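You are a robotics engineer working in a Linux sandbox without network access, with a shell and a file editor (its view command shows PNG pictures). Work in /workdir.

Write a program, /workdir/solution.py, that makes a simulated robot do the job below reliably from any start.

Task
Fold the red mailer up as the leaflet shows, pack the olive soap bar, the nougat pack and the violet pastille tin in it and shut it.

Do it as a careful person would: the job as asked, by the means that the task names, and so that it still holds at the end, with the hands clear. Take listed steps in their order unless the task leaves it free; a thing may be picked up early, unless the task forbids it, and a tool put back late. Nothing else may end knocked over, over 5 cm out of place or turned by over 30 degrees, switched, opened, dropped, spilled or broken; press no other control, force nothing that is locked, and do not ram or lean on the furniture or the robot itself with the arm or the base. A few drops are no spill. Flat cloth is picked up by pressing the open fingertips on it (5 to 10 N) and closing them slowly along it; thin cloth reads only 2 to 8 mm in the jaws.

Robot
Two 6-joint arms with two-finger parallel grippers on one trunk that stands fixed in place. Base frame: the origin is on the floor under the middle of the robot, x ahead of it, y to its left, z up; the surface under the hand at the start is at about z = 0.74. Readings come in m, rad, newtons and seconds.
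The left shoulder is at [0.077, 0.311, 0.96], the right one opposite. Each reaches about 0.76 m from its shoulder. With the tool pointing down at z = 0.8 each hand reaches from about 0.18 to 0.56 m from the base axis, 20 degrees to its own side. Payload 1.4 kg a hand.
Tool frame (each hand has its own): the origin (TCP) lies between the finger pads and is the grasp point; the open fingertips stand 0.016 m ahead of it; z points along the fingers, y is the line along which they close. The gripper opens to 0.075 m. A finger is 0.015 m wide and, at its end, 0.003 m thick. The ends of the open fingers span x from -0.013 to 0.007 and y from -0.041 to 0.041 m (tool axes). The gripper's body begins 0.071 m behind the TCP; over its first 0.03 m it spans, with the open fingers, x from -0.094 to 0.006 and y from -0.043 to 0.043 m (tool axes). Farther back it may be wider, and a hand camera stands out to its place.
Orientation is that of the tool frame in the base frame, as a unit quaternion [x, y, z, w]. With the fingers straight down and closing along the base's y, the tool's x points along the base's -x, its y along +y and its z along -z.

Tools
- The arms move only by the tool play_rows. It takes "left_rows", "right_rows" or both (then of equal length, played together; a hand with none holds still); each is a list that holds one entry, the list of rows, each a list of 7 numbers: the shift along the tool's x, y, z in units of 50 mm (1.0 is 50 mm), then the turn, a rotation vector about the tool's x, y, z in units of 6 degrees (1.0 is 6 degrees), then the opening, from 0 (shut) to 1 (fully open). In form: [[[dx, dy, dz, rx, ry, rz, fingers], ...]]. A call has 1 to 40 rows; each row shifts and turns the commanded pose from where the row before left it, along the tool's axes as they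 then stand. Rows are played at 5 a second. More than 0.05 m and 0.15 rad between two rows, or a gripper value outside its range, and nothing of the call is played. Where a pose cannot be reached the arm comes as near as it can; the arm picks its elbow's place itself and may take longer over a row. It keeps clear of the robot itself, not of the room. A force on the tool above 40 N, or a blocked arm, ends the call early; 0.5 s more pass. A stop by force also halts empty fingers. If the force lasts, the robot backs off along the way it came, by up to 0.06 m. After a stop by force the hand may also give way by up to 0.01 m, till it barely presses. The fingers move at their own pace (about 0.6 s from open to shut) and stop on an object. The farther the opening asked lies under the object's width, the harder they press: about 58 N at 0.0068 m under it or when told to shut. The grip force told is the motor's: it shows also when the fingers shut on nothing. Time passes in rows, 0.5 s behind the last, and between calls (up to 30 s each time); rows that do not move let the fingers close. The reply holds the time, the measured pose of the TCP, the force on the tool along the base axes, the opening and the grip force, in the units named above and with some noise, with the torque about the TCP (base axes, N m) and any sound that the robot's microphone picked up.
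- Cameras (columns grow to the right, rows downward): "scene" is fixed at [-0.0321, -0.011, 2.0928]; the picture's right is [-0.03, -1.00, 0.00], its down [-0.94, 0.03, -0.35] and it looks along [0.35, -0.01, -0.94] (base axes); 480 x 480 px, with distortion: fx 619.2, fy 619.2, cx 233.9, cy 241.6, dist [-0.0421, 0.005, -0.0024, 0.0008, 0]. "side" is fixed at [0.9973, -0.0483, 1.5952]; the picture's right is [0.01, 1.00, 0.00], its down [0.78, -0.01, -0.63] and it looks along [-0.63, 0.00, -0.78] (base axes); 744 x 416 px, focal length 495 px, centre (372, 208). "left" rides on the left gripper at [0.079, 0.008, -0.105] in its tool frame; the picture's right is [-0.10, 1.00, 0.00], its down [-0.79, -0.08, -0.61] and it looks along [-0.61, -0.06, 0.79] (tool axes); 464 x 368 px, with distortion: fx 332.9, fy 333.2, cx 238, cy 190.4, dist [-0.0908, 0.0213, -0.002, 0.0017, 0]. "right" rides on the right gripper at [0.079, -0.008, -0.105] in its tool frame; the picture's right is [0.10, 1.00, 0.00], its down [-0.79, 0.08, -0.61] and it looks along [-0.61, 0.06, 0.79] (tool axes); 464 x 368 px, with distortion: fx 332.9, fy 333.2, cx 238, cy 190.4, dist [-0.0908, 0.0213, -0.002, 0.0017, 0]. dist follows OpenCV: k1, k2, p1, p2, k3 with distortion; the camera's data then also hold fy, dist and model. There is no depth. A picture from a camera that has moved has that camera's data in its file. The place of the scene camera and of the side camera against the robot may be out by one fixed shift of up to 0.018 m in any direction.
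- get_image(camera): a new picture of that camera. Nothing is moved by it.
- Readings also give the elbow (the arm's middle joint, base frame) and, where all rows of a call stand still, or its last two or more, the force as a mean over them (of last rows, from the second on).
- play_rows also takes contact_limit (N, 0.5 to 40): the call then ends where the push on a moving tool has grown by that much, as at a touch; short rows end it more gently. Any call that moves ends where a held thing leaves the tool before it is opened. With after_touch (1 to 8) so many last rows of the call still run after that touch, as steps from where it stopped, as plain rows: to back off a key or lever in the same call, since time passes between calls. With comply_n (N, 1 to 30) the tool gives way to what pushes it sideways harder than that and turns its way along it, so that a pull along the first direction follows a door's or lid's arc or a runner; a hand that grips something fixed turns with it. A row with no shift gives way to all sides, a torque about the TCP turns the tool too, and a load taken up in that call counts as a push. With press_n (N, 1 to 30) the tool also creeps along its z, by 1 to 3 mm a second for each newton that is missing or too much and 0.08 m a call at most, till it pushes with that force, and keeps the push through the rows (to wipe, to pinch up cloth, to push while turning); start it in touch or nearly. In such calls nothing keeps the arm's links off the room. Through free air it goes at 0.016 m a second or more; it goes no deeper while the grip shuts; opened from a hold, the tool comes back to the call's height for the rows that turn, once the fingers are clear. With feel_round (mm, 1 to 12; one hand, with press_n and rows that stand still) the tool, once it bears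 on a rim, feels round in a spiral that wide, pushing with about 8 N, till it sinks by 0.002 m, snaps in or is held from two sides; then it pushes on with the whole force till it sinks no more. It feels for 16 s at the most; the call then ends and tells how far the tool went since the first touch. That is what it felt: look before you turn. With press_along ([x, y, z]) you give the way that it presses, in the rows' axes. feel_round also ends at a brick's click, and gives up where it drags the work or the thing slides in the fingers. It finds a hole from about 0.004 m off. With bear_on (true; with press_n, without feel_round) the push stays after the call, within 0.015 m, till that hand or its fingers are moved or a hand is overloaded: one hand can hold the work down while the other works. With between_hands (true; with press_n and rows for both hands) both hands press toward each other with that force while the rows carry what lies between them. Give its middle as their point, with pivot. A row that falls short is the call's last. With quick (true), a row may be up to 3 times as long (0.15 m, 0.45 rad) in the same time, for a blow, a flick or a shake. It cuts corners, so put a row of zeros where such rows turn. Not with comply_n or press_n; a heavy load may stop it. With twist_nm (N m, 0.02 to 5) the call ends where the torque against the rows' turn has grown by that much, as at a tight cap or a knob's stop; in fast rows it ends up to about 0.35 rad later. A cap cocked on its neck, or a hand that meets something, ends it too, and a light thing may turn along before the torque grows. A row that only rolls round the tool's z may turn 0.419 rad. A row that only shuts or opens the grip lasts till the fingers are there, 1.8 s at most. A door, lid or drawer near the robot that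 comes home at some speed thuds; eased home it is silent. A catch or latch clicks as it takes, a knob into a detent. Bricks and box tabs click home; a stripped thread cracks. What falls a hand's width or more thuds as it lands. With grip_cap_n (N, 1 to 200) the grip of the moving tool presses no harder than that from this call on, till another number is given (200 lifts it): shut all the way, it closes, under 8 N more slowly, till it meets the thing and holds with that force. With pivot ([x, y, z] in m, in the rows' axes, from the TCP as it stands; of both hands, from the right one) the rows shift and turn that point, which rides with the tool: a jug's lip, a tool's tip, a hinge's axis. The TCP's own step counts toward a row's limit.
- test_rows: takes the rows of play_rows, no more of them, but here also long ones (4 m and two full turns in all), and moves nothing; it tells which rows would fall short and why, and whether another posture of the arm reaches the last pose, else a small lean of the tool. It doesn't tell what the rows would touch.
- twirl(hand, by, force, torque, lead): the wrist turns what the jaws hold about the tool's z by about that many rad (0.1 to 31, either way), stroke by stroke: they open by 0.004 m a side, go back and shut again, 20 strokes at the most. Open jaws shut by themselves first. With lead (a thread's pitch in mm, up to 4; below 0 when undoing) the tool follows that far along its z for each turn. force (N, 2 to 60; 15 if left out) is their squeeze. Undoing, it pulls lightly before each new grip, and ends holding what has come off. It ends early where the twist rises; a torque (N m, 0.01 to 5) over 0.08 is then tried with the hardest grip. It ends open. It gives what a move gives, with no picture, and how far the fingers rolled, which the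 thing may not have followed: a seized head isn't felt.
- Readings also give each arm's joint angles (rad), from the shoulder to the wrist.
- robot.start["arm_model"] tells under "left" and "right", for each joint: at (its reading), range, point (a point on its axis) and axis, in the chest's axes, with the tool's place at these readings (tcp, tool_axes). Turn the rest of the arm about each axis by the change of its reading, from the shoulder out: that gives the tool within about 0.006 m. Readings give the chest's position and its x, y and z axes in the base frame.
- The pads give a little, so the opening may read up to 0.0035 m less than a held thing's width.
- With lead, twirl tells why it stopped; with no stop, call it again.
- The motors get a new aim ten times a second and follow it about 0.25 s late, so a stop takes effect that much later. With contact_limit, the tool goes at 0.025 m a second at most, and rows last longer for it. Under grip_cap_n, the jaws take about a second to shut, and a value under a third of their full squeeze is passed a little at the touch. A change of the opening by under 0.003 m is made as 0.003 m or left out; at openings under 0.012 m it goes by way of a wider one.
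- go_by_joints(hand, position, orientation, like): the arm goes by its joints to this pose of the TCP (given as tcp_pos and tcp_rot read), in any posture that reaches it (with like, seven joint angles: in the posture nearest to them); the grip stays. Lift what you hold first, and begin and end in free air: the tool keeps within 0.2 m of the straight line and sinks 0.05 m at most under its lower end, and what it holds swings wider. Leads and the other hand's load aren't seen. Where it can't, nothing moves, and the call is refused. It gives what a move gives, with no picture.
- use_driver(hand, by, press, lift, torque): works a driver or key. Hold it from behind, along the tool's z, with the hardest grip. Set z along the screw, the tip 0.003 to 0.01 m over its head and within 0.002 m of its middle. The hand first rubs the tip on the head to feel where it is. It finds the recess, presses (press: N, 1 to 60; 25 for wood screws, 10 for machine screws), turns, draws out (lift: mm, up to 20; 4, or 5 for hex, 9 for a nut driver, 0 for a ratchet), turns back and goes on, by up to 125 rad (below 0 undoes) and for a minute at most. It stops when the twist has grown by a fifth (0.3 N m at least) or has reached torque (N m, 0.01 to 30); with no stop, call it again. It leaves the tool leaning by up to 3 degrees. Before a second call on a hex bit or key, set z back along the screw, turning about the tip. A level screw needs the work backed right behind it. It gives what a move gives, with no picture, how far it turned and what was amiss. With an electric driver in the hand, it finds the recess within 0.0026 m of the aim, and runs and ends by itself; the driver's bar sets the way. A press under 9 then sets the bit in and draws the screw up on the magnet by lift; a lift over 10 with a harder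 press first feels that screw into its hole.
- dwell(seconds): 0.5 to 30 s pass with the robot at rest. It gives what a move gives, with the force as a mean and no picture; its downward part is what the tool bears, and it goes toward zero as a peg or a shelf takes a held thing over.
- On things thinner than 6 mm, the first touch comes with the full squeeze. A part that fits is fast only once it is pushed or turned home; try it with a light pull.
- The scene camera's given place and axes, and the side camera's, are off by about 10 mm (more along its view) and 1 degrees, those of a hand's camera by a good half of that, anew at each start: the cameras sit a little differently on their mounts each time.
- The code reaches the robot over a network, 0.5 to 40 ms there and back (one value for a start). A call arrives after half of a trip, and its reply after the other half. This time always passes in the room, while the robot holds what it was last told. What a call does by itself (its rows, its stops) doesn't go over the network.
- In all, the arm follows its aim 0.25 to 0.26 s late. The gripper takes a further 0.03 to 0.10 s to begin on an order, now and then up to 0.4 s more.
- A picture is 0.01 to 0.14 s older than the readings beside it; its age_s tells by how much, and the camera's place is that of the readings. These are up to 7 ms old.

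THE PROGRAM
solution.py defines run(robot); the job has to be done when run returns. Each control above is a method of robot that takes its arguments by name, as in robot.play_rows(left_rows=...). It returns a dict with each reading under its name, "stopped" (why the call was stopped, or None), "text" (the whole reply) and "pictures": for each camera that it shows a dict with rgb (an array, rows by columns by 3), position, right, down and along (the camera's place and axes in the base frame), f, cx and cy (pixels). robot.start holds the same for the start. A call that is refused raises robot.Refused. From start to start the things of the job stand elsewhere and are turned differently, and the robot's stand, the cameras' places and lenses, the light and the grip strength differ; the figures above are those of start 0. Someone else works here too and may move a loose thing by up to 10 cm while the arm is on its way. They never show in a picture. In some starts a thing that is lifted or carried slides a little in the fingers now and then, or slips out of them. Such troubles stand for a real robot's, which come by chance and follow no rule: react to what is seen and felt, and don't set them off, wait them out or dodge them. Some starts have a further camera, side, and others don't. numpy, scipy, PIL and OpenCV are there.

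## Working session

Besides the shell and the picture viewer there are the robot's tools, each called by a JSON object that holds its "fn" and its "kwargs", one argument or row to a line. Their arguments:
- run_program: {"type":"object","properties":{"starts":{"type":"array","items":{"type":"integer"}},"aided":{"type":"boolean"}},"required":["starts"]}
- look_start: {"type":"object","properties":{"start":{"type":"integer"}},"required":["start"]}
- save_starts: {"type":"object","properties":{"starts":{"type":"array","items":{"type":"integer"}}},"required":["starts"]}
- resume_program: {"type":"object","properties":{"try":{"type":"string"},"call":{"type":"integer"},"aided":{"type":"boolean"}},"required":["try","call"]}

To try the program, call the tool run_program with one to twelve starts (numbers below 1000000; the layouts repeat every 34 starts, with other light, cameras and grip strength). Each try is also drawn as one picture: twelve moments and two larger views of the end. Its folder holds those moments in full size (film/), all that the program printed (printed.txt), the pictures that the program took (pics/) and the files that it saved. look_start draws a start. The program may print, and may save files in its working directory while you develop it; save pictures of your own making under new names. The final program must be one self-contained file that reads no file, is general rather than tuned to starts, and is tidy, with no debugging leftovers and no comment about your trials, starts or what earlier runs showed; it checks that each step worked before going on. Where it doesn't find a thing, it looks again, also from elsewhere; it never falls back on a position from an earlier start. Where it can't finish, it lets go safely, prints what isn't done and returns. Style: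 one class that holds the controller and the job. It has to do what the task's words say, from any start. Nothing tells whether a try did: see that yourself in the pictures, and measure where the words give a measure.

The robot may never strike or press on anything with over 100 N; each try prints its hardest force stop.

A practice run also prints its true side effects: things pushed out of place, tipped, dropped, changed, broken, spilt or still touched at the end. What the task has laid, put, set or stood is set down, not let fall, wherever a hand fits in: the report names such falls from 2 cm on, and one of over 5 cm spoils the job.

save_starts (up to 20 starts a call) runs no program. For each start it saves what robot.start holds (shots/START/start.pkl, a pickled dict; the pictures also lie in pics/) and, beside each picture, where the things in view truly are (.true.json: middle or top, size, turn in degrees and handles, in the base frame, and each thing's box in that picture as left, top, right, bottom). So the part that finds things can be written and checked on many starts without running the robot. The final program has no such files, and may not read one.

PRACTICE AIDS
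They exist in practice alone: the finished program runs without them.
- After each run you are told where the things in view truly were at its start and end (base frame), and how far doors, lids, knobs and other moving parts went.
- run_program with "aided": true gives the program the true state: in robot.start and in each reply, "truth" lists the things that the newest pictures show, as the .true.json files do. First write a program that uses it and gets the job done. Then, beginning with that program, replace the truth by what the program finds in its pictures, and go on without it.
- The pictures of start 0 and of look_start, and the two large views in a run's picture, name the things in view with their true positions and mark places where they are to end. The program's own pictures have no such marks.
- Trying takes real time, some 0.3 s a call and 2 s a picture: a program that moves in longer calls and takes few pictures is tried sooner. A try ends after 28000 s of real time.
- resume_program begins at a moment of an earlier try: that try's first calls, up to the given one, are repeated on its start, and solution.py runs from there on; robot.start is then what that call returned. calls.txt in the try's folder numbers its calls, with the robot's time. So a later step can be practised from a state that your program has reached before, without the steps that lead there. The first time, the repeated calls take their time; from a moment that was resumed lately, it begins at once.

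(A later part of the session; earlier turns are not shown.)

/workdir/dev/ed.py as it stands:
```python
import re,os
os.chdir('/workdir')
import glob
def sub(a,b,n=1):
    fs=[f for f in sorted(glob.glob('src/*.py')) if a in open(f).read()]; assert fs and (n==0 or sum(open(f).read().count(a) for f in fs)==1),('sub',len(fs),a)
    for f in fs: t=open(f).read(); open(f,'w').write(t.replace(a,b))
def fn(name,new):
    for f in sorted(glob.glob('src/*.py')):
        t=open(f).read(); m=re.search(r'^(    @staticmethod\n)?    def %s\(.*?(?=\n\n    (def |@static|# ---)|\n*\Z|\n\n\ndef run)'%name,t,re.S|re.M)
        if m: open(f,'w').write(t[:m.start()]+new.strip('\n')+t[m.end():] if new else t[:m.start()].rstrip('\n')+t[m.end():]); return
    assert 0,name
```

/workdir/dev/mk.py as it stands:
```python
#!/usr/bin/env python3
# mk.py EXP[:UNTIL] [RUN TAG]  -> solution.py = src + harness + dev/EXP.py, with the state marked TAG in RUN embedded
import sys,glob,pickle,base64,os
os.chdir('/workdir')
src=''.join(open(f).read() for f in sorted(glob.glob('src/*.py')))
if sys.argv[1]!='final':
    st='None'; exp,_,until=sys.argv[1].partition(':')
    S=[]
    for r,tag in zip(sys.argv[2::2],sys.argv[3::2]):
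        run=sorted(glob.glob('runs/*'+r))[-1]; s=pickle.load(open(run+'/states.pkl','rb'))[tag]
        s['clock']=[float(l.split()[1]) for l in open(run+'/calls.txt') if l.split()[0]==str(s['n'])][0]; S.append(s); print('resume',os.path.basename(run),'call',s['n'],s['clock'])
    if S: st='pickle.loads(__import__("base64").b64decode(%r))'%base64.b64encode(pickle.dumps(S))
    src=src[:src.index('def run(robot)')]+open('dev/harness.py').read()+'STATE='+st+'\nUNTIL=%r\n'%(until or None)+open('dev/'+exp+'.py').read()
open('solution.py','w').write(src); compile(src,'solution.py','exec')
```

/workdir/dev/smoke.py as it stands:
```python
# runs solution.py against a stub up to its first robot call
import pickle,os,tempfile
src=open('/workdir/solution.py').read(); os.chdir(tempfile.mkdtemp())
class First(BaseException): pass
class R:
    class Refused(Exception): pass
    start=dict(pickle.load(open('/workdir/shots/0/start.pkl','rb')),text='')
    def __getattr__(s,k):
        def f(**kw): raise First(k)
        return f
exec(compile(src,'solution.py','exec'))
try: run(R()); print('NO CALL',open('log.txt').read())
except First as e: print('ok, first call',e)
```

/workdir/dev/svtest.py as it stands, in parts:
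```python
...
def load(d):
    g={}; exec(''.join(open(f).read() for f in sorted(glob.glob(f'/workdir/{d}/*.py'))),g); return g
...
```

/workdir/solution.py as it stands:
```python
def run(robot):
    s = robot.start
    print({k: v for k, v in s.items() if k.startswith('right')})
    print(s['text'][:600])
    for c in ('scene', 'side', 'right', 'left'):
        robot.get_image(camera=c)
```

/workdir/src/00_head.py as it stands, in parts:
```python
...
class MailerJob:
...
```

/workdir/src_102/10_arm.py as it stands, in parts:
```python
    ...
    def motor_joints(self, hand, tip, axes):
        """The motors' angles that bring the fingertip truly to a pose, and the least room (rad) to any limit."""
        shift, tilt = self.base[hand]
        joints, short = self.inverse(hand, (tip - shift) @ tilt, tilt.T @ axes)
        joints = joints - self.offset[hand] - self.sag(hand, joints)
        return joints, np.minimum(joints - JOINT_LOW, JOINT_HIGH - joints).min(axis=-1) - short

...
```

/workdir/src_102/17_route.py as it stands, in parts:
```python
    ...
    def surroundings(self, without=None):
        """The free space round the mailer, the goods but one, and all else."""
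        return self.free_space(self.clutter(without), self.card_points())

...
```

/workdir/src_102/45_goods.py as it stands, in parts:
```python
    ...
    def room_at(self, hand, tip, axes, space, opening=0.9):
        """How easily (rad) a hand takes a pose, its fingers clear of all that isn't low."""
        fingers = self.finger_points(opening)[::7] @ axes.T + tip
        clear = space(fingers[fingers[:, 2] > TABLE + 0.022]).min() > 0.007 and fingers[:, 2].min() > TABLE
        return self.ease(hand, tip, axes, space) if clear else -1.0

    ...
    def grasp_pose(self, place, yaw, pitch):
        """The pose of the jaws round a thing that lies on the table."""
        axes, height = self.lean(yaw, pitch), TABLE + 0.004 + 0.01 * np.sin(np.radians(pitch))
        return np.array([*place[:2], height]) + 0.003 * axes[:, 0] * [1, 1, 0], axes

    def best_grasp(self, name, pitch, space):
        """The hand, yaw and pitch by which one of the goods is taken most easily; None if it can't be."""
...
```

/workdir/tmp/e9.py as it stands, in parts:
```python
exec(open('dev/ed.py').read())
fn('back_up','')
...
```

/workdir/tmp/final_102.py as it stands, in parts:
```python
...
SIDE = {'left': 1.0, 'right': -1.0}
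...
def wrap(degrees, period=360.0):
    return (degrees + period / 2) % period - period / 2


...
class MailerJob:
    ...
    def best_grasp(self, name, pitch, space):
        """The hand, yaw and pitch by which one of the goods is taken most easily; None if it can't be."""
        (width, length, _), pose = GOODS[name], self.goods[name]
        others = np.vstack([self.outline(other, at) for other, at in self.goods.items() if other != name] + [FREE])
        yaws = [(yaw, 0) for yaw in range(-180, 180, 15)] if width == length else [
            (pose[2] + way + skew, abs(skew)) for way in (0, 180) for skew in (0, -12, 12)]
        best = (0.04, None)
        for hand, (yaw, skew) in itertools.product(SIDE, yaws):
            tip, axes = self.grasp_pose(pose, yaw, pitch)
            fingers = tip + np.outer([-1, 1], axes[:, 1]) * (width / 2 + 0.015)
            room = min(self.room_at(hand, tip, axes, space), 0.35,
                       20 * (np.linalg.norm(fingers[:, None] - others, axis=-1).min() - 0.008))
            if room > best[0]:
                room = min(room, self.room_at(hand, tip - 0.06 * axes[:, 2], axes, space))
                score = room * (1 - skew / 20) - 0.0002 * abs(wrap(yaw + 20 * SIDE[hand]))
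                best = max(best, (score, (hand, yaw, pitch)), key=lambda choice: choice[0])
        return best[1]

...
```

{"fn": "resume_program", "kwargs": {
  "try": "103_start10233",
  "call": 441
}}

```text
start 10233: the program ran to its end; ended at 885 s after 4 calls; force stops 1, the hardest at 40 N; side effects: none; picture: runs/109_start10233/film.png
truly, at the start (base frame, m): red mailer middle [0.492, -0.077, 0.741], turned 10.0 degrees; olive soap bar middle [0.309, 0.22, 0.748], turned 145.0 degrees; red mailer inside top [0.491, -0.073, 0.743], turned 10.0 degrees; nougat pack middle [0.442, -0.261, 0.748], turned 69.0 degrees; violet pastille tin middle [0.457, 0.266, 0.748], turned -7.0 degrees; red mailer left front ear middle [0.395, -0.179, 0.741], turned to -0.0 degrees (shut 90.0, open 0.0); red mailer left wall top middle [0.335, -0.105, 0.741], turned to 0.0 degrees (shut 90.0, open 0.0); red mailer left outer wall middle [0.369, -0.099, 0.741], turned to -0.0 degrees (shut 90.0, open 0.0); red mailer left lid wing middle [0.359, 0.072, 0.741], turned to 0.0 degrees (shut 90.0, open 0.0); red mailer left inner wall middle [0.301, -0.111, 0.741], turned to 0.0 degrees (shut 90.0, open 0.0); red mailer tuck flap middle [0.449, 0.169, 0.741], turned to -0.0 degrees (shut 90.0, open 0.0); red mailer front wall middle [0.507, -0.161, 0.741], turned to 0.0 degrees (shut 90.0, open 0.0); red mailer left back ear middle [0.365, -0.014, 0.741], turned to 0.0 degrees (shut 90.0, open 0.0); red mailer lid middle [0.463, 0.09, 0.741], turned to -0.0 degrees (shut 90.0, open 0.0); small tower leg middle [0.299, -0.364, 0.766], turned -90.0 degrees; tower arch middle [0.368, -0.385, 0.762], turned -90.0 degrees
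truly, at the end (base frame, m): red mailer middle [0.413, 0.006, 0.741], turned -90.0 degrees; olive soap bar middle [0.316, 0.253, 0.748], turned 169.0 degrees; red mailer inside top [0.417, 0.006, 0.743], turned -90.0 degrees; nougat pack middle [0.335, -0.278, 0.748], turned 70.0 degrees; violet pastille tin middle [0.465, 0.31, 0.749], turned -12.0 degrees; red mailer left outer wall middle [0.413, 0.099, 0.773], turned to 89.6 degrees (shut 90.0, open 0.0); red mailer left inner wall middle [0.413, 0.092, 0.774], turned to 91.1 degrees (shut 90.0, open 0.0); red mailer left wall top middle [0.413, 0.096, 0.805], turned to 88.3 degrees (shut 90.0, open 0.0); red mailer left lid wing middle [0.467, 0.111, 0.857], turned to 0.0 degrees (shut 90.0, open 0.0); red mailer front wall middle [0.359, 0.005, 0.773], turned to 90.2 degrees (shut 90.0, open 0.0); red mailer back wall middle [0.467, 0.006, 0.773], turned to 89.4 degrees (shut 90.0, open 0.0); red mailer lid middle [0.468, 0.006, 0.857], turned to 0.6 degrees (shut 90.0, open 0.0); red mailer tuck flap middle [0.468, 0.006, 0.937], turned to 0.0 degrees (shut 90.0, open 0.0); red mailer right inner wall middle [0.413, -0.081, 0.773], turned to 85.7 degrees (shut 90.0, open 0.0); red mailer right wall top middle [0.413, -0.085, 0.804], turned to 93.7 degrees (shut 90.0, open 0.0); red mailer right outer wall middle [0.413, -0.088, 0.773], turned to 89.6 degrees (shut 90.0, open 0.0)
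truly, parts that move: red mailer left front ear turns from 90 (shut) to 0 (open) degrees: -0 at the start, -20.8 to 151.6 on the way, 89.5 at the end; red mailer left wall top turns from 90 (shut) to 0 (open) degrees: 0 at the start, -0.2 to 98 on the way, 88.3 at the end; red mailer left outer wall turns from 90 (shut) to 0 (open) degrees: -0 at the start, -0.4 to 90.4 on the way, 89.6 at the end; red mailer left lid wing turns from 90 (shut) to 0 (open) degrees: 0 at the start, 0 to 0 on the way, 0 at the end; red mailer left inner wall turns from 90 (shut) to 0 (open) degrees: 0 at the start, 0 to 117.2 on the way, 91.1 at the end; red mailer tuck flap turns from 90 (shut) to 0 (open) degrees: -0 at the start, -0 to -0 on the way, 0 at the end; red mailer front wall turns from 90 (shut) to 0 (open) degrees: 0 at the start, -1.4 to 145.5 on the way, 90.2 at the end; red mailer left back ear turns from 90 (shut) to 0 (open) degrees: 0 at the start, -24.6 to 142.7 on the way, 89.5 at the end
{'right_tcp_pos': [0.3057, 0.2593, 0.7701], 'right_tcp_rot': [-0.607, 0.735, 0.183, 0.24], 'right_ft_force': [-2.9, -7.7, 1.6], 'right_torque': [0.05, 0.03, 0.02], 'right_grip_width': 0.0742, 'right_grip_force': 0.1, 'right_joint angles': [1.14, 1.197, 0.0, 0.871, 0.469, 1.456, -0.204], 'right_elbow': [0.1711, -0.0591, 1.0562], "right joints allow a turn about the tool's z of": [2.269, -1.745]}
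clock: 884.5
left_tcp_pos: [-0.0532, 0.5182, 0.9835]
left_tcp_rot: [-0.655, 0.755, 0.014, -0.01]
left_ft_force: [0.1, -0.4, -0.8]
left_torque: [0.0, 0.03, 0.0]
left_grip_width: 0.0749
left_grip_force: 0.0
left_joint angles: [-1.943, 0.023, 0.0, 1.789, 1.311, 1.599, -0.513]
left_elbow: [0.051, 0.3241, 1.224]
right_tcp_pos: [0.3057, 0.2593, 0.7701]
right_tcp_rot: [-0.607, 0.735, 0.183, 0.24]
right_ft_force: [-2.9, -7.7, 1.6]
right_torque: [0.05, 0.03, 0.02]
right_grip_width: 0.0742
right_grip_force: 0.1
right_joint angles: [1.14, 1.197, 0.0, 0.871, 0.469, 1.456, -0.204]
right_elbow: [0.1711, -0.
```

```bash
cd /workdir; python3 dev/mk.py final; ls runs/109_start10233/pics | grep png; python3 - <<'EOF'
import cv2,glob,numpy as np
fs=sorted(glob.glob('/workdir/runs/109_start10233/pics/*.png'))
g=lambda c:cv2.imread([f for f in fs if f.endswith(c+'.png')][-1])
a,b,c=g('scene'),g('side'),g('right')
H=560; r=lambda im:cv2.resize(im,None,fx=H/im.shape[0],fy=H/im.shape[0],interpolation=cv2.INTER_CUBIC)
cv2.imwrite('/workdir/tmp/m.png',np.hstack([r(a[160:,:330]),r(b[:,330:]),r(c)[:,150:550]]))
EOF
sed -n '/def motor_joints/,$p' src/10_arm.py; cat src/15_hand.py
```

```text
489_scene.png
490_side.png
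491_right.png
492_left.png
    def motor_joints(self, hand, tip, axes):
        """The motors' angles that bring the fingertip truly to a pose, and the least room (rad) to any limit."""
        shift, tilt = self.base[hand]
        joints, short = self.inverse(hand, (tip - shift) @ tilt, tilt.T @ axes)
        joints = joints - self.offset[hand] - self.sag(hand, joints)
        return joints, np.minimum(joints - JOINT_LOW, JOINT_HIGH - joints).min(axis=-1) - short

    # ------------------------------------------------------------------ moving

    def take(self, reply):
        if 'left_tcp_pos' in reply:
            self.reading = reply
        if self.seating and 'click' in str(reply.get('heard')):
            self.latched[self.seating] = True
        return reply

    def force(self, hand):
        return np.array(self.reading[f'{hand}_ft_force'])

    def width(self, hand):
        return self.reading[f'{hand}_grip_width']

    def wait(self, seconds):
        if self.take(self.robot.dwell(seconds=seconds))['stopped']:
            self.sent = {hand: self.read_pose(hand) for hand in SIDE}

    def take_up_slack(self, hand):
        """Where a hand is idle but off the pose that it was last asked for, the robot has given that pose up."""
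        (tip, axes), (asked_tip, asked_axes) = self.read_pose(hand), self.sent[hand]
        off = max(np.linalg.norm(tip - asked_tip) / 0.007, np.linalg.norm(spin_of(axes.T @ asked_axes)) / 0.03)
        if off > 1 and np.linalg.norm(self.force(hand)) < 4.5:
            self.sent[hand] = tip, axes

    def command(self, hand, tip, axes, force):
        """The pose to ask of the soft motors so that the fingertip truly comes to this one and pushes with a force."""
        joints = self.motor_joints(hand, tip, axes)[0] + self.trim[hand]
        joints = joints + self.levers(hand, joints) @ force * JOINT_SOFTNESS
        return self.forward(hand, np.clip(joints, JOINT_LOW + 0.005, JOINT_HIGH - 0.005))[:2]

    def rows(self, paths):
        """For paths of equal length: each hand's rows, the pose that each row asks for, and the pose that it serves."""
        rows, asked, served = {hand: [] for hand in paths}, {hand: [self.sent[hand]] for hand in paths}, []
        for index, poses in enumerate(zip(*paths.values())):
            steps = []
            for hand, (tip, axes, opening, force) in zip(paths, poses):
                (was_tip, was_axes), (tip, axes) = asked[hand][-1], self.command(hand, tip, axes, force)
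                centre = was_tip - was_axes @ TIP
                steps.append((hand, was_axes, centre, was_axes.T @ (tip - axes @ TIP - centre),
                              spin_of(was_axes.T @ axes), float(np.clip(opening, 0, 1))))
            parts = 1 + int(max(max(np.linalg.norm(shift) / 0.048, np.linalg.norm(rotation) / 0.145)
                                for *_, shift, rotation, _ in steps))
            served += [index] * parts
            for (hand, axes, centre, shift, rotation, opening), part in itertools.product(steps, range(parts)):
                rows[hand].append([*(spin(-rotation * part / parts) @ shift / parts / 0.05).tolist(),
                                   *(np.degrees(rotation) / parts / 6).tolist(), opening])
                turned = axes @ spin(rotation * (part + 1) / parts)
                asked[hand].append((centre + axes @ shift * (part + 1) / parts + turned @ TIP, turned))
        return rows, asked, served

    def play(self, paths, lives=4, **options):
        """Plays a list of poses (tip, axes, opening, force) for each hand, one a row.

        It goes on after a row that falls short, and where only card has slid from the jaws."""
        length = max(map(len, paths.values()))
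        paths = {hand: [(*pose, FREE)[:4] for pose in path + path[-1:] * (length - len(path))]
                 for hand, path in paths.items()}
        rows, asked, served = self.rows(paths)
        for first in range(0, len(served), 40):
            reply = self.take(self.robot.play_rows(**{f'{hand}_rows': [rows[hand][first:first + 40]] for hand in rows},
                                                   **options))
            early = reply['stopped'] or ''.join(re.findall(r'out of reach.*', reply['text']))
            row = re.search(r'row (\d+)', early)
            done = min(first + (int(row[1]) if row else 40), len(served))
            for hand in paths:
                self.sent[hand], self.goal[hand] = asked[hand][done], paths[hand][served[done - 1]]
            if not early:
                continue
            rest = {hand: path[served[done - 1] + 1:] for hand, path in paths.items()}
            if reply['stopped']:
                self.sent = {hand: self.read_pose(hand) for hand in SIDE}
                rest = {hand: [self.goal[hand], *rest.get(hand, [])] for hand in SIDE}
            for hand in paths:
                self.take_up_slack(hand)
            if not lives or reply['stopped'] and (self.load or 'left the tool' not in early):
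                raise Hindered(early)
            if all(rest.values()):
                self.play(rest, lives - 1, **options)
            return

    def line(self, hand, way, step=0.02, swing=6.0):
        """Poses along straight lines through the way's poses; None, or a part left out, keeps what was."""
        tip, axes, opening, force = self.goal[hand]
        path = []
        for pose in way:
            to_tip, to_axes, to_opening, to_force = (
                old if new is None else new for old, new in itertools.zip_longest((tip, axes, opening, force), pose))
            rotation = spin_of(axes.T @ to_axes)
            count = int(np.ceil(max(np.linalg.norm(to_tip - tip) / step, np.linalg.norm(to_force - force) / 4,
                                    np.degrees(np.linalg.norm(rotation)) / swing, 1) - 1e-6))
            path += [(tip + (to_tip - tip) * t, axes @ spin(rotation * t), opening + (to_opening - opening) * t,
                      force + (to_force - force) * t) for t in np.arange(1, count + 1) / count]
            tip, axes, opening, force = np.array(to_tip, float), to_axes, to_opening, np.array(to_force, float)
        return path

    def move(self, hand, *way, step=0.02, **options):
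        self.play({hand: self.line(hand, way, step)}, **options)

    def shift(self, hand, by, step=0.02):
        """Eases off any force and moves the hand straight."""
        self.move(hand, (None, None, None, FREE), (self.goal[hand][0] + by,), step=step)

    def grip(self, hand, opening, **options):
        tip, axes, _, force = self.goal[hand]
        self.play({hand: [(tip, axes, opening, force)] * 2}, **options)

    def settle(self, hand, within=0.0012):
        """In free air: trims the command, joint by joint, till the hand has truly come to its goal."""
        tip, axes = self.goal[hand][:2]
        wanted, before = self.motor_joints(hand, tip, axes)[0], np.inf
        for _ in range(5):
            miss, joints = np.linalg.norm(tip - self.pose(hand)[0]), self.read_joints(hand)
            if miss < within or np.linalg.norm(self.force(hand)) > (4 if miss > 0.025 else 12):
                break
            if miss > 0.025:
                self.sent[hand], self.trim[hand] = self.read_pose(hand), np.zeros(6)
            else:
                stuck = np.abs(joints - before) < 0.0015
                step = wanted - joints + stuck * np.clip(wanted - joints, -0.006, 0.006)
                self.trim[hand] = (self.trim[hand] + step) / max(np.abs(self.trim[hand] + step).max() / 0.05, 1)
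            before = joints
            self.play({hand: [self.goal[hand]]})
        if np.linalg.norm(tip - self.pose(hand)[0]) > within + 0.007:
            raise Hindered(f'the {hand} hand does not get to its place')

    def lag(self, hand):
        """The way from where a hand is to where it should be."""
        return self.goal[hand][0] - self.pose(hand)[0]

    def catch_up(self, hand, way, most=8.0):
        """Under load: pushes harder along a way till the hand is at its goal."""
        for _ in range(3):
            lag, force = self.lag(hand) @ way, self.goal[hand][3]
            if abs(lag) < 0.003 or (force @ way) * np.sign(lag) >= most:
                break
            self.move(hand, (None, None, None, force + way * np.clip(180 * lag, -3, 3)))

    def follow(self, hand, path, most, patience=np.inf):
        """Under load: takes a path a few rows at a time, and adds to its push, up to most, as the hand strays from it.

        Tells whether it got through; it stops where the hand is farther off than patience allows."""
        path = [(*pose, FREE)[:4] for pose in path]
        extra = self.goal[hand][3] - path[0][3]
        for first in range(0, len(path), 3):
            extra = extra + 130 * self.lag(hand)
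            extra /= max(np.linalg.norm(extra) / most, 1)
            self.play({hand: [(*pose[:3], pose[3] + extra) for pose in path[first:first + 3]]})
            if np.linalg.norm(self.lag(hand)) > patience:
                return False
        return True

    def aim(self, yaw=0.0, pitch=0.0, roll=0.0):
        """Tool axes as lean gives them, in the mailer's frame."""
        return self.lean(yaw + self.box[2], pitch, roll)

    # ------------------------------------------------------------------ the hand's shape

    @staticmethod
    def finger_points(opening):
        """Points on both fingers, in tool axes from between the tips."""
        back = np.arange(0, 0.0661, 0.003)
        wide = np.interp(back, [0, 0.03, 0.048, 0.06, 0.066], [0.015, 0.036, 0.055, 0.075, 0.098])
        thick = np.interp(back, [0, 0.025, 0.05, 0.066], [0.0025, 0.007, 0.014, 0.021])
        return np.array([(0.005 - w * i, side * (opening * JAW / 2 + t * j + 1e-6), -s)
                         for s, w, t in zip(back, wide, thick) for i in np.linspace(0, 1, 5) for j in (0, 1)
                         for side in (-1, 1)])

    @staticmethod
    @functools.cache
    def body_points():
        """Points on the gripper's body, the wrist and the camera's arm, in tool axes from between the tips."""
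        block = itertools.product(np.linspace(-0.095, 0.005, 7), np.linspace(-0.043, 0.043, 6), (-0.075, -0.1, -0.117))
        ring = [(np.cos(t), np.sin(t)) for t in np.arange(8) * np.pi / 4]
        wrist = [(-0.045 + 0.033 * c, 0.033 * s, -z) for c, s in ring for z in (0.135, 0.16, 0.185, 0.21)]
        arm = [(x, 0.02 * c, -0.135 + 0.02 * s) for c, s in ring for x in (0.0, 0.025, 0.05, 0.075, 0.1)]
        return np.array([*block, *wrist, *arm])
```

View /workdir/tmp/m.png

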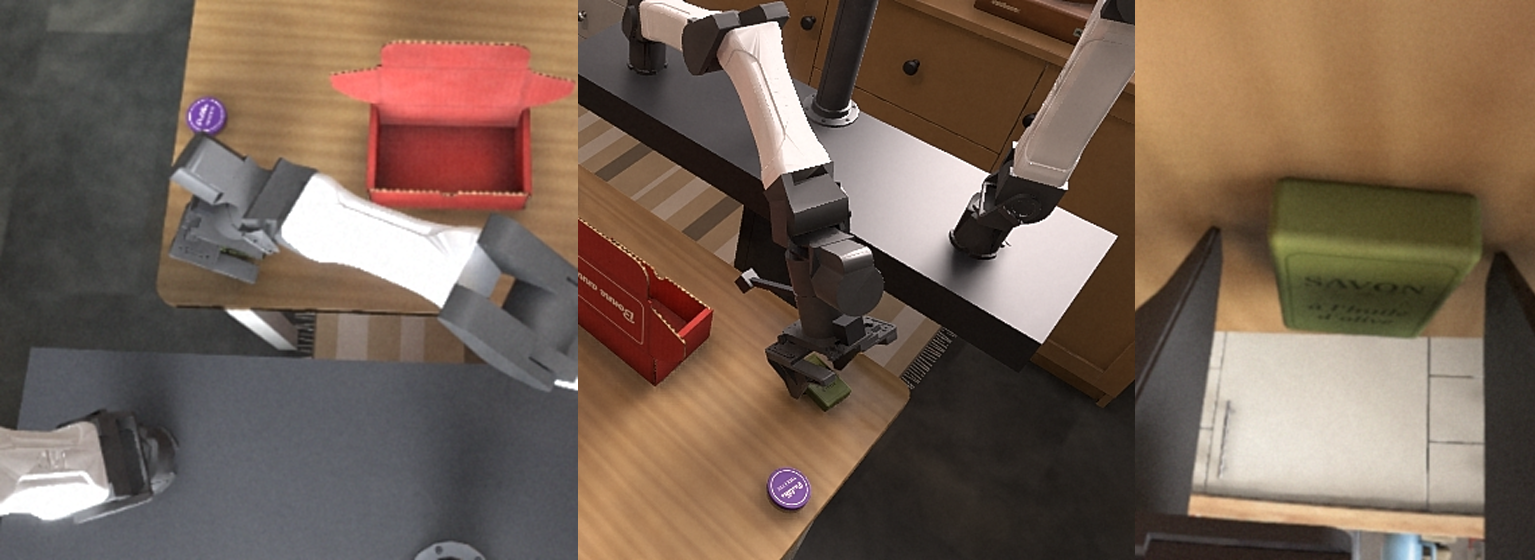

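```bash
cd /workdir && cat > tmp/q.py <<'EOF'
import sys,glob,pickle,json,numpy as np
exec(''.join(open(f).read() for f in sorted(glob.glob('/workdir/src/*.py'))))
np.set_printoptions(precision=3,suppress=True,linewidth=200)
st,views=pickle.load(open('/workdir/tmp/sv_10233.pkl','rb')); j=MailerJob.__new__(MailerJob); j.__dict__.update(st)
j.box=np.array([.413,.006,0.]); j.fold={k:90. for k in PANELS}; j.fold.update({'floor':0,'lid':0,'flap':0,'left wing':0,'right wing':0})
j.goods={'soap bar':np.array([.316,.253,79.]),'nougat pack':np.array([.335,-.278,160.]),'pastille tin':np.array([.465,.31,0])}
sp=j.surroundings('soap bar')
for pitch in (33,15,0):
  for h in SIDE:
    for yaw in (79,67,91,-101,-113,-89):
        tip,ax=j.grasp_pose(j.goods['soap bar'],yaw,pitch); q,r=j.motor_joints(h,tip,ax)
        print(pitch,h,yaw,'room %.2f above %.2f'%(j.room_at(h,tip,ax,sp),j.room_at(h,tip-.06*ax[:,2],ax,sp)),q)
  print(j.best_grasp('soap bar',pitch,sp))
EOF
python3 tmp/q.py; cat src/42_plan.py; sed -n '/def astray/,$p' src/40_fold.py
```

```text
33 left 79 room 0.16 above 0.03 [0.439 0.407 2.337 0.523 2.142 1.896]
33 left 67 room 0.40 above 0.25 [0.446 0.345 2.436 0.358 2.16  1.658]
33 left 91 room -0.06 above -0.17 [0.423 0.467 2.245 0.668 2.102 2.115]
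33 left -101 room 0.23 above 0.10 [-0.053  0.416  2.33   0.535  1.03  -1.828]
33 left -113 room 0.01 above -0.10 [-0.036  0.475  2.238  0.68   1.071 -2.047]
33 left -89 room 0.47 above 0.32 [-0.061  0.354  2.428  0.37   1.01  -1.589]
33 right 79 room 0.37 above 0.62 [ 1.131  1.166  0.923  0.43   1.443 -0.219]
33 right 67 room 0.40 above 0.66 [ 1.156  1.152  0.954  0.399  1.57  -0.022]
33 right 91 room 0.22 above 0.53 [ 1.108  1.208  0.833  0.518  1.323 -0.422]
33 right -101 room -5.74 above -6.89 [1.179 1.371 0.54  1.744 1.691 2.961]
33 right -113 room -5.96 above -7.12 [1.159 1.372 0.54  1.753 1.588 3.121]
33 right -89 room -5.40 above -6.50 [1.198 1.369 0.54  1.719 1.791 2.798]
('right', np.float64(79.0), 33)
15 left 79 room 0.43 above 0.36 [0.218 0.331 2.41  0.38  1.846 1.633]
15 left 67 room 0.62 above 0.58 [0.218 0.316 2.434 0.315 1.842 1.416]
15 left 91 room 0.21 above 0.15 [0.218 0.346 2.387 0.444 1.84  1.849]
15 left -101 room 0.50 above 0.43 [ 0.166  0.332  2.409  0.385  1.323 -1.562]
15 left -113 room 0.28 above 0.22 [ 0.167  0.347  2.385  0.448  1.331 -1.778]
15 left -89 room 0.62 above 0.65 [ 0.167  0.317  2.432  0.32   1.327 -1.345]
15 right 79 room -1.29 above -1.10 [ 1.155  1.332  0.539  0.956  1.521 -0.228]
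15 right 67 room -1.27 above -1.08 [ 1.158  1.332  0.539  0.95   1.575 -0.023]
15 right 91 room -1.33 above -1.18 [ 1.153  1.332  0.539  0.974  1.469 -0.434]
15 right -101 room -3.46 above -4.08 [1.16  1.339 0.54  1.463 1.637 2.918]
15 right -113 room -3.68 above -4.31 [1.158 1.339 0.54  1.469 1.584 3.118]
15 right -89 room -3.22 above -3.81 [1.162 1.338 0.54  1.447 1.688 2.716]
('left', np.float64(259.0), 15)
0 left 79 room 0.62 above 0.62 [0.029 0.371 2.402 0.344 1.585 1.444]
0 left 67 room 0.69 above 0.76 [0.038 0.393 2.365 0.359 1.585 1.243]
0 left 91 room 0.41 above 0.41 [0.027 0.348 2.44  0.33  1.585 1.651]
0 left -101 room 0.61 above 0.69 [ 0.356  0.367  2.405  0.343  1.585 -1.371]
0 left -113 room 0.48 above 0.48 [ 0.358  0.344  2.443  0.329  1.585 -1.579]
0 left -89 room 0.53 above 0.76 [ 0.347  0.389  2.368  0.358  1.585 -1.17 ]
0 right 79 room -3.05 above -3.23 [ 1.172  1.349  0.539  1.196  1.58  -0.219]
0 right 67 room -3.08 above -3.26 [ 1.159  1.349  0.539  1.196  1.58  -0.023]
0 right 91 room -2.97 above -3.16 [ 1.185  1.349  0.539  1.196  1.58  -0.415]
0 right -101 room -1.71 above -1.89 [1.141 1.34  0.539 1.205 1.58  2.892]
0 right -113 room -1.90 above -2.09 [1.156 1.34  0.539 1.205 1.58  3.117]
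0 right -89 room -1.56 above -1.74 [1.127 1.34  0.539 1.204 1.58  2.668]
('left', np.float64(259.0), 0)

    # ------------------------------------------------------------------ where the work is done

    def blank_outline(self, box, panels=PANELS):
        return np.vstack([self.rim[name][0][::3] for name in panels]) @ turn('z', box[2]).T + [*box[:2], 0]

    def ease_at(self, hand, boxes, tip, axes, space, card):
        """For the mailer at each of these poses: how easily a hand takes a pose on it, and by which joint angles."""
        turns, places = about(2, np.radians(boxes[:, 2])), boxes * [1, 1, 0]
        tip, axes = places + turns @ tip, turns @ axes
        joints = self.motor_joints(hand, tip, axes)[0]
        links = (self.forward(hand, joints + self.offset[hand])[2][:, 2:] - places[:, None]) @ turns
        clear = card.query(links)[0].min(axis=1) - 0.04
        return np.minimum(self.ease(hand, tip, axes, space), 0.1 + 12 * clear), joints

    def plan_station(self, name, space):
        """The mailer's pose in which the arms most easily reach all that a step asks, with room on the table."""
        headings, sweep, aside, standing, worker, holding, working = STATIONS[name]
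        m = -1 if name.startswith('right') else 1
        hands = (OTHER[worker], worker)[::m]
        xs, ys = np.arange(0.33, 0.49, 0.01), np.arange(-0.13, 0.131, 0.01)
        boxes = np.array(list(itertools.product(xs, ys, headings))) * [1, 1, m]
        card = KDTree(self.card_points(np.zeros(3), {**dict.fromkeys(PANELS, 0), 'back': 85 * standing}))
        margins, joints, footing = [], {}, [(-0.045, 0.09, 0), (-0.045, -0.09, 0)]
        for hand, poses in zip(hands, (holding, working)):
            for pose in np.reshape(poses, (-1, 6)) * [0.001, 0.001 * m, 0.001, m, 1, m]:
                ease, joints[hand] = self.ease_at(hand, boxes, pose[:3] + TABLE * UP, self.lean(*pose[3:]), space, card)
                margins += [ease, 0.2 + 10 * self.apart(joints)] if len(joints) > 1 and name != 'packing' else [ease]
                footing += [pose[:3]] * int(pose[2] < 0.005)
        outline = np.vstack([PANELS[panel][3] for panel in PANELS if name == 'blank' or 'inner' in panel])
        for points, edges, turns in ((np.array(footing), slice(4), [0]), (outline, slice(2, 4), sweep)):
            for turned in turns:
                placed = points @ about(2, -np.radians(boxes[:, 2] + turned)) + (boxes * [1, 1, 0])[:, None]
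                margins.append(0.1 + 15 * self.room_on_table(placed)[edges].min(axis=(0, 2)))
        usual = [0.41, (self.left + self.right) / 2 + aside, boxes[:, 2].mean()]
        strain = (np.maximum(0.3 - np.array(margins), 0) ** 3).sum(axis=0)
        return boxes[(strain + (boxes - usual) ** 2 @ [0.3, 0.5, 2e-5]).argmin()]

    def way_of_blank(self):
        """Poses by which the flat blank goes to its station, turning about its middle."""
        middle, goal = np.array([0.043, 0, 0]), self.stations['blank']
        start, end = (box[:2] + (turn('z', box[2]) @ middle)[:2] for box in (self.box, goal))
        turns = self.box[2] + wrap(goal[2] - self.box[2]) * np.linspace(0, 1, 25)
        way = []
        for t, heading in zip(np.linspace(0, 1, 25), turns):
            box = np.r_[start + (end - start) * t - (turn('z', heading) @ middle)[:2], heading]
            _, _, mat, leaflet = np.minimum(self.room_on_table(self.blank_outline(box)).min(axis=1) - 0.015, 0)
            way.append(box + np.array([leaflet, -mat, 0]) * (0 < t < 1))
        return way

    def clear_of_work(self, points, steps):
        """How far points on the table keep from what the mailer, and the fingers at its edges, sweep in these steps."""
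        def local(boxes):
            return np.array([(points[..., :2] - box[:2]) @ turn('z', box[2])[:2, :2] for box in boxes])

        way = self.way_of_blank() if 'blank' in steps else [self.box]
        a, b = np.moveaxis(local(self.between([way[-1], *map(self.stations.get, steps)], [0.02, 0.02, 6])), -1, 0)
        gaps = [np.hypot(np.maximum(np.abs(a) - 0.056, 0), np.maximum(np.abs(b) - 0.226, 0))]
        if 'blank' in steps:
            gaps.append(-self.depth_in_blank(local(way)))
        for step, finger in {'blank': (-0.135, 0.03), 'right wall': (0.008, -0.24), 'left wall': (0.008, 0.24)}.items():
            if step in steps:
                gaps.append(np.linalg.norm(local([self.stations[step]]) - finger, axis=-1) - 0.022)
        return np.vstack(gaps).min(axis=0)
    def astray(self, grip):
        """Looks whether the blank has left the way it is dragged along, or a fingertip has lost its nook."""
        box = self.box
        self.track()
        slips = [(self.in_nook(*grip[hand]) - self.pose(hand)[0])[:2] for hand in SIDE]
        return (np.linalg.norm(slips, axis=1).max() > 0.022 or np.linalg.norm(self.box[:2] - box[:2]) > 0.035
                or abs(wrap(self.box[2] - box[2])) > 17)

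    def drag(self, boxes, grip):
        """Slides the flat blank through these poses between two fingertips that stand on the table in its nooks.

        It goes stretch by stretch, pulls harder with a hand that trails, and ends early where the blank goes astray."""
        def place(hand, out=0.0):
            return self.in_nook(*grip[hand], out)

        def push(hand):
            across = place(OTHER[hand]) - place(hand)
            return 3 * across / np.linalg.norm(across) - 3.5 * UP

        for hand in SIDE:
            self.come_to(hand, (place(hand, 0.014) + 0.012 * UP, grip[hand][1], 0.0), -0.03 * UP, 0.002)
        landing = [(None, None, None, -force * UP) for force in (0.7, 1.4, 2.3, 3.5, 3.5)]
        self.play({hand: self.line(hand, [(place(hand, 0.014),), *landing, (place(hand), None, None, push(hand)),
                                          (None,)], 0.005) for hand in SIDE})
        boxes, ways, pulls = self.between(boxes, [0.008, 0.008, 2.5]), {}, dict.fromkeys(SIDE, 3.3)
        for first in range(0, len(boxes), 6):
            paths = {hand: [self.goal[hand]] for hand in SIDE}
            for box in boxes[first:first + 6]:
                self.box = box
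                for hand, path in paths.items():
                    way = place(hand) - path[-1][0]
                    ways[hand] = way / (np.linalg.norm(way) + 0.0005)
                    path.append((place(hand), grip[hand][1], 0.0, push(hand) + pulls[hand] * ways[hand]))
            self.play({hand: path[1:] for hand, path in paths.items()})
            for hand in SIDE:
                pulls[hand] = np.clip(pulls[hand] + 130 * (self.lag(hand) @ ways[hand] - 0.004), 2.5, 7)
            if self.astray(grip):
                break
        else:
            for hand in SIDE:
                if self.lag(hand) @ ways[hand] > 0.01:
                    self.catch_up(hand, ways[hand])
        tips = {hand: self.pose(hand)[0] for hand in SIDE}
        self.play({hand: self.line(hand, [(tip, None, None, FREE), (tip - push(hand) * 0.0025,), (tip + 0.04 * UP,)])
                   for hand, tip in tips.items()})
```

```bash
cd /workdir && cat > tmp/e.py <<'EOF'
exec(open('dev/ed.py').read())
sub('''                score = room * (1 - skew / 20) - 0.0002 * abs(wrap(yaw + 20 * SIDE[hand]))
''','''                across = max(-SIDE[hand] * tip[1] - 0.1, 0)
                score = room * (1 - skew / 20) - 2.5 * across - 0.0002 * abs(wrap(yaw + 20 * SIDE[hand]))
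''')
EOF
python3 tmp/e.py; export OMP_NUM_THREADS=1; python3 tmp/q.py | grep '^('; python3 dev/mk.py final && python3 dev/smoke.py; awk 'length>120' solution.py | wc -l; cp -r src src_110; cp solution.py tmp/final_110.py; diff tmp/final_102.py solution.py | grep -c '^[<>]'
```

```text
('left', np.float64(271.0), 33)
('left', np.float64(259.0), 15)
('left', np.float64(259.0), 0)
ok, first call play_rows
0
38
```

{"fn": "run_program", "kwargs": {
  "starts": [10232,10233,10211,13600,13621,13623,13624,13625,13626,13627,13629,13630]
}}

```text
start 10232: the program ran to its end; ended at 1536 s after 731 calls; force stops 0; side effects: none; picture: runs/110_start10232/film.png
truly, at the start (base frame, m): red mailer middle [0.5, -0.054, 0.741], turned 153.0 degrees; olive soap bar middle [0.646, 0.085, 0.748], turned -105.0 degrees; red mailer inside top [0.498, -0.058, 0.743], turned 153.0 degrees; nougat pack middle [0.49, -0.426, 0.748], turned -83.0 degrees; violet pastille tin middle [0.394, 0.142, 0.748], turned 63.0 degrees; red mailer right inner wall middle [0.327, 0.035, 0.741], turned to -0.0 degrees (shut 90.0, open 0.0); red mailer right wall top middle [0.357, 0.019, 0.741], turned to -0.0 degrees (shut 90.0, open 0.0); red mailer right front ear middle [0.437, 0.073, 0.741], turned to -0.0 degrees (shut 90.0, open 0.0); red mailer right outer wall middle [0.388, 0.003, 0.741], turned to -0.0 degrees (shut 90.0, open 0.0); red mailer right lid wing middle [0.329, -0.157, 0.741], turned to 0.0 degrees (shut 90.0, open 0.0); red mailer right back ear middle [0.36, -0.077, 0.741], turned to 0.0 degrees (shut 90.0, open 0.0); red mailer lid middle [0.422, -0.205, 0.741], turned to -0.0 degrees (shut 90.0, open 0.0); red mailer tuck flap middle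 [0.386, -0.276, 0.741], turned to -0.0 degrees (shut 90.0, open 0.0); red mailer front wall middle [0.539, 0.022, 0.741], turned to 0.0 degrees (shut 90.0, open 0.0); red mailer back wall middle [0.461, -0.13, 0.741], turned to -0.0 degrees (shut 90.0, open 0.0); red mailer left lid wing middle [0.516, -0.253, 0.741], turned to 0.0 degrees (shut 90.0, open 0.0)
truly, at the end (base frame, m): 
truly, parts that move: red mailer right inner wall turns from 90 (shut) to 0 (open) degrees: -0 at the start, -0 to 112.3 on the way, 93.4 at the end; red mailer right wall top turns from 90 (shut) to 0 (open) degrees: -0 at the start, -0 to 97.9 on the way, 85.9 at the end; red mailer right front ear turns from 90 (shut) to 0 (open) degrees: -0 at the start, -16.9 to 153.1 on the way, 89.5 at the end; red mailer right outer wall turns from 90 (shut) to 0 (open) degrees: -0 at the start, -2.1 to 90.5 on the way, 89.6 at the end; red mailer right lid wing turns from 90 (shut) to 0 (open) degrees: 0 at the start, 0 to 153.9 on the way, 92 at the end; red mailer right back ear turns from 90 (shut) to 0 (open) degrees: 0 at the start, -22.8 to 147.3 on the way, 89.5 at the end; red mailer lid turns from 90 (shut) to 0 (open) degrees: -0 at the start, -3.7 to 91.5 on the way, 91.5 at the end; red mailer tuck flap turns from 90 (shut) to 0 (open) degrees: -0 at the start, -0.4 to 132.3 on the way, 88.1 at the end
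While packing the pastille tin: stopped in row 1 (left hand): the held thing left the tool; the commanded pose is now the measured one
While folding the left wing: the mailer does not look as it should
While folding the left wing: the mailer does not look as it should
While folding the left wing: the mailer does not look as it should
While folding the left wing: the mailer does not look as it should
While folding the left wing: the mailer does not look as it should
While folding the left wing: the mailer does not look as it should
The mailer is folded, packed and shut.

start 10233: the program ran to its end; ended at 1376 s after 632 calls; force stops 0; side effects: none; picture: runs/110_start10233/film.png
truly, at the start (base frame, m): red mailer middle [0.492, -0.077, 0.741], turned 10.0 degrees; olive soap bar middle [0.309, 0.22, 0.748], turned 145.0 degrees; red mailer inside top [0.491, -0.073, 0.743], turned 10.0 degrees; nougat pack middle [0.442, -0.261, 0.748], turned 69.0 degrees; violet pastille tin middle [0.457, 0.266, 0.748], turned -7.0 degrees; red mailer left front ear middle [0.395, -0.179, 0.741], turned to -0.0 degrees (shut 90.0, open 0.0); red mailer left wall top middle [0.335, -0.105, 0.741], turned to 0.0 degrees (shut 90.0, open 0.0); red mailer left outer wall middle [0.369, -0.099, 0.741], turned to -0.0 degrees (shut 90.0, open 0.0); red mailer left lid wing middle [0.359, 0.072, 0.741], turned to 0.0 degrees (shut 90.0, open 0.0); red mailer left inner wall middle [0.301, -0.111, 0.741], turned to 0.0 degrees (shut 90.0, open 0.0); red mailer tuck flap middle [0.449, 0.169, 0.741], turned to -0.0 degrees (shut 90.0, open 0.0); red mailer front wall middle [0.507, -0.161, 0.741], turned to 0.0 degrees (shut 90.0, open 0.0); red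 mailer left back ear middle [0.365, -0.014, 0.741], turned to 0.0 degrees (shut 90.0, open 0.0); red mailer lid middle [0.463, 0.09, 0.741], turned to -0.0 degrees (shut 90.0, open 0.0); small tower leg middle [0.299, -0.364, 0.766], turned -90.0 degrees; tower arch middle [0.368, -0.385, 0.762], turned -90.0 degrees
truly, at the end (base frame, m): small tower leg middle [0.305, -0.433, 0.766], turned 90.0 degrees; small tower leg middle [0.299, -0.496, 0.766], turned 0.0 degrees; small tower leg middle [0.299, -0.364, 0.766], turned -90.0 degrees; tower arch middle [0.368, -0.47, 0.762], turned -90.0 degrees; tower arch middle [0.368, -0.385, 0.762], turned -90.0 degrees; small tower leg middle [0.299, -0.553, 0.766], turned -90.0 degrees; tower arch middle [0.42, -0.47, 0.762], turned -90.0 degrees; tower arch middle [0.42, -0.385, 0.762], turned -90.0 degrees; narrow tower shaft middle [0.34, -0.61, 0.761], turned -90.0 degrees; large tower leg middle [0.487, -0.467, 0.773], turned -90.0 degrees; large tower leg middle [0.497, -0.381, 0.773], turned 180.0 degrees; tower base middle [0.5, -0.605, 0.747], turned -90.0 degrees; large tower leg middle [0.57, -0.467, 0.773], turned -90.0 degrees; large tower leg middle [0.57, -0.391, 0.773], turned 0.0 degrees
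truly, parts that move: red mailer left front ear turns from 90 (shut) to 0 (open) degrees: -0 at the start, -21 to 152.8 on the way, 89.5 at the end; red mailer left wall top turns from 90 (shut) to 0 (open) degrees: 0 at the start, -0.2 to 98.1 on the way, 84.1 at the end; red mailer left outer wall turns from 90 (shut) to 0 (open) degrees: -0 at the start, -1.2 to 90.4 on the way, 89.6 at the end; red mailer left lid wing turns from 90 (shut) to 0 (open) degrees: 0 at the start, 0 to 150.8 on the way, 90 at the end; red mailer left inner wall turns from 90 (shut) to 0 (open) degrees: 0 at the start, 0 to 120.1 on the way, 95.2 at the end; red mailer tuck flap turns from 90 (shut) to 0 (open) degrees: -0 at the start, -0 to 131.5 on the way, 90.3 at the end; red mailer front wall turns from 90 (shut) to 0 (open) degrees: 0 at the start, -3 to 145.6 on the way, 89.1 at the end; red mailer left back ear turns from 90 (shut) to 0 (open) degrees: 0 at the start, -23.3 to 143.2 on the way, 89.5 at the end
While moving the nougat pack aside: the nougat pack is no longer where it was
The mailer is folded, packed and shut.

start 10211: the program ran to its end; ended at 1238 s after 607 calls; force stops 0; side effects: none; picture: runs/110_start10211/film.png
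truly, at the start (base frame, m): red mailer middle [0.531, -0.088, 0.741], turned 73.0 degrees; olive soap bar middle [0.451, 0.244, 0.748], turned -168.0 degrees; red mailer inside top [0.527, -0.087, 0.743], turned 73.0 degrees; nougat pack middle [0.359, -0.323, 0.748], turned -116.0 degrees; violet pastille tin middle [0.354, 0.169, 0.748], turned 8.0 degrees; red mailer left lid wing middle [0.338, -0.139, 0.741], turned to 0.0 degrees (shut 90.0, open 0.0); red mailer left back ear middle [0.417, -0.172, 0.741], turned to 0.0 degrees (shut 90.0, open 0.0); red mailer left wall top middle [0.484, -0.241, 0.741], turned to 0.0 degrees (shut 90.0, open 0.0); red mailer left outer wall middle [0.494, -0.207, 0.741], turned to -0.0 degrees (shut 90.0, open 0.0); red mailer lid middle [0.368, -0.038, 0.741], turned to -0.0 degrees (shut 90.0, open 0.0); red mailer left inner wall middle [0.474, -0.273, 0.741], turned to 0.0 degrees (shut 90.0, open 0.0); red mailer back wall middle [0.449, -0.063, 0.741], turned to -0.0 degrees (shut 90.0, open 0.0); red mailer tuck flap middle [0.292, -0.015, 0.741], turned to -0.0 degrees (shut 90.0, open 0.0); small tower leg middle [0.349, -0.414, 0.766], turned -90.0 degrees; red mailer right lid wing middle [0.399, 0.062, 0.741], turned to 0.0 degrees (shut 90.0, open 0.0); red mailer left front ear middle [0.578, -0.221, 0.741], turned to -0.0 degrees (shut 90.0, open 0.0)
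truly, at the end (base frame, m): red mailer left wall top middle [0.372, 0.075, 0.804], turned to 93.4 degrees (shut 90.0, open 0.0); red mailer left outer wall middle [0.372, 0.079, 0.773], turned to 89.6 degrees (shut 90.0, open 0.0); red mailer left inner wall middle [0.373, 0.072, 0.773], turned to 85.9 degrees (shut 90.0, open 0.0); red mailer left lid wing middle [0.375, 0.067, 0.779], turned to 90.6 degrees (shut 90.0, open 0.0)
truly, parts that move: red mailer left lid wing turns from 90 (shut) to 0 (open) degrees: 0 at the start, 0 to 151.7 on the way, 90.6 at the end; red mailer left back ear turns from 90 (shut) to 0 (open) degrees: 0 at the start, -23.3 to 157.6 on the way, 89.5 at the end; red mailer left wall top turns from 90 (shut) to 0 (open) degrees: 0 at the start, -0.1 to 98.1 on the way, 93.4 at the end; red mailer left outer wall turns from 90 (shut) to 0 (open) degrees: -0 at the start, -0 to 90.4 on the way, 89.6 at the end; red mailer lid turns from 90 (shut) to 0 (open) degrees: -0 at the start, -3.5 to 91.5 on the way, 91.5 at the end; red mailer left inner wall turns from 90 (shut) to 0 (open) degrees: 0 at the start, 0 to 113.8 on the way, 85.9 at the end; red mailer back wall turns from 90 (shut) to 0 (open) degrees: -0 at the start, -0 to 146.2 on the way, 91 at the end; red mailer tuck flap turns from 90 (shut) to 0 (open) degrees: -0 at the start, -0 to 131.8 on the way, 88.1 at the end
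The mailer is folded, packed and shut.

start 13600: the program ran to its end; ended at 1126 s after 545 calls; force stops 0; side effects: none; picture: runs/110_start13600/film.png
truly, at the start (base frame, m): red mailer middle [0.36, -0.084, 0.741], turned -91.0 degrees; olive soap bar middle [0.614, 0.182, 0.748], turned 46.0 degrees; red mailer inside top [0.364, -0.084, 0.743], turned -91.0 degrees; nougat pack middle [0.548, -0.297, 0.748], turned -77.0 degrees; violet pastille tin middle [0.386, 0.202, 0.748], turned 157.0 degrees; red mailer right outer wall middle [0.358, -0.209, 0.741], turned to -0.0 degrees (shut 90.0, open 0.0); red mailer right wall top middle [0.358, -0.244, 0.741], turned to 0.0 degrees (shut 90.0, open 0.0); red mailer right front ear middle [0.274, -0.196, 0.741], turned to -0.0 degrees (shut 90.0, open 0.0); red mailer right back ear middle [0.443, -0.199, 0.741], turned to 0.0 degrees (shut 90.0, open 0.0); red mailer right inner wall middle [0.357, -0.278, 0.741], turned to 0.0 degrees (shut 90.0, open 0.0); red mailer front wall middle [0.275, -0.083, 0.741], turned to 0.0 degrees (shut 90.0, open 0.0); red mailer back wall middle [0.446, -0.085, 0.741], turned to -0.0 degrees (shut 90.0, open 0.0); red mailer left inner wall middle [0.364, 0.11, 0.741], turned to 0.0 degrees (shut 90.0, open 0.0); red mailer left wall top middle [0.363, 0.076, 0.741], turned to 0.0 degrees (shut 90.0, open 0.0); red mailer left front ear middle [0.278, 0.031, 0.741], turned to -0.0 degrees (shut 90.0, open 0.0); red mailer left outer wall middle [0.362, 0.041, 0.741], turned to -0.0 degrees (shut 90.0, open 0.0)
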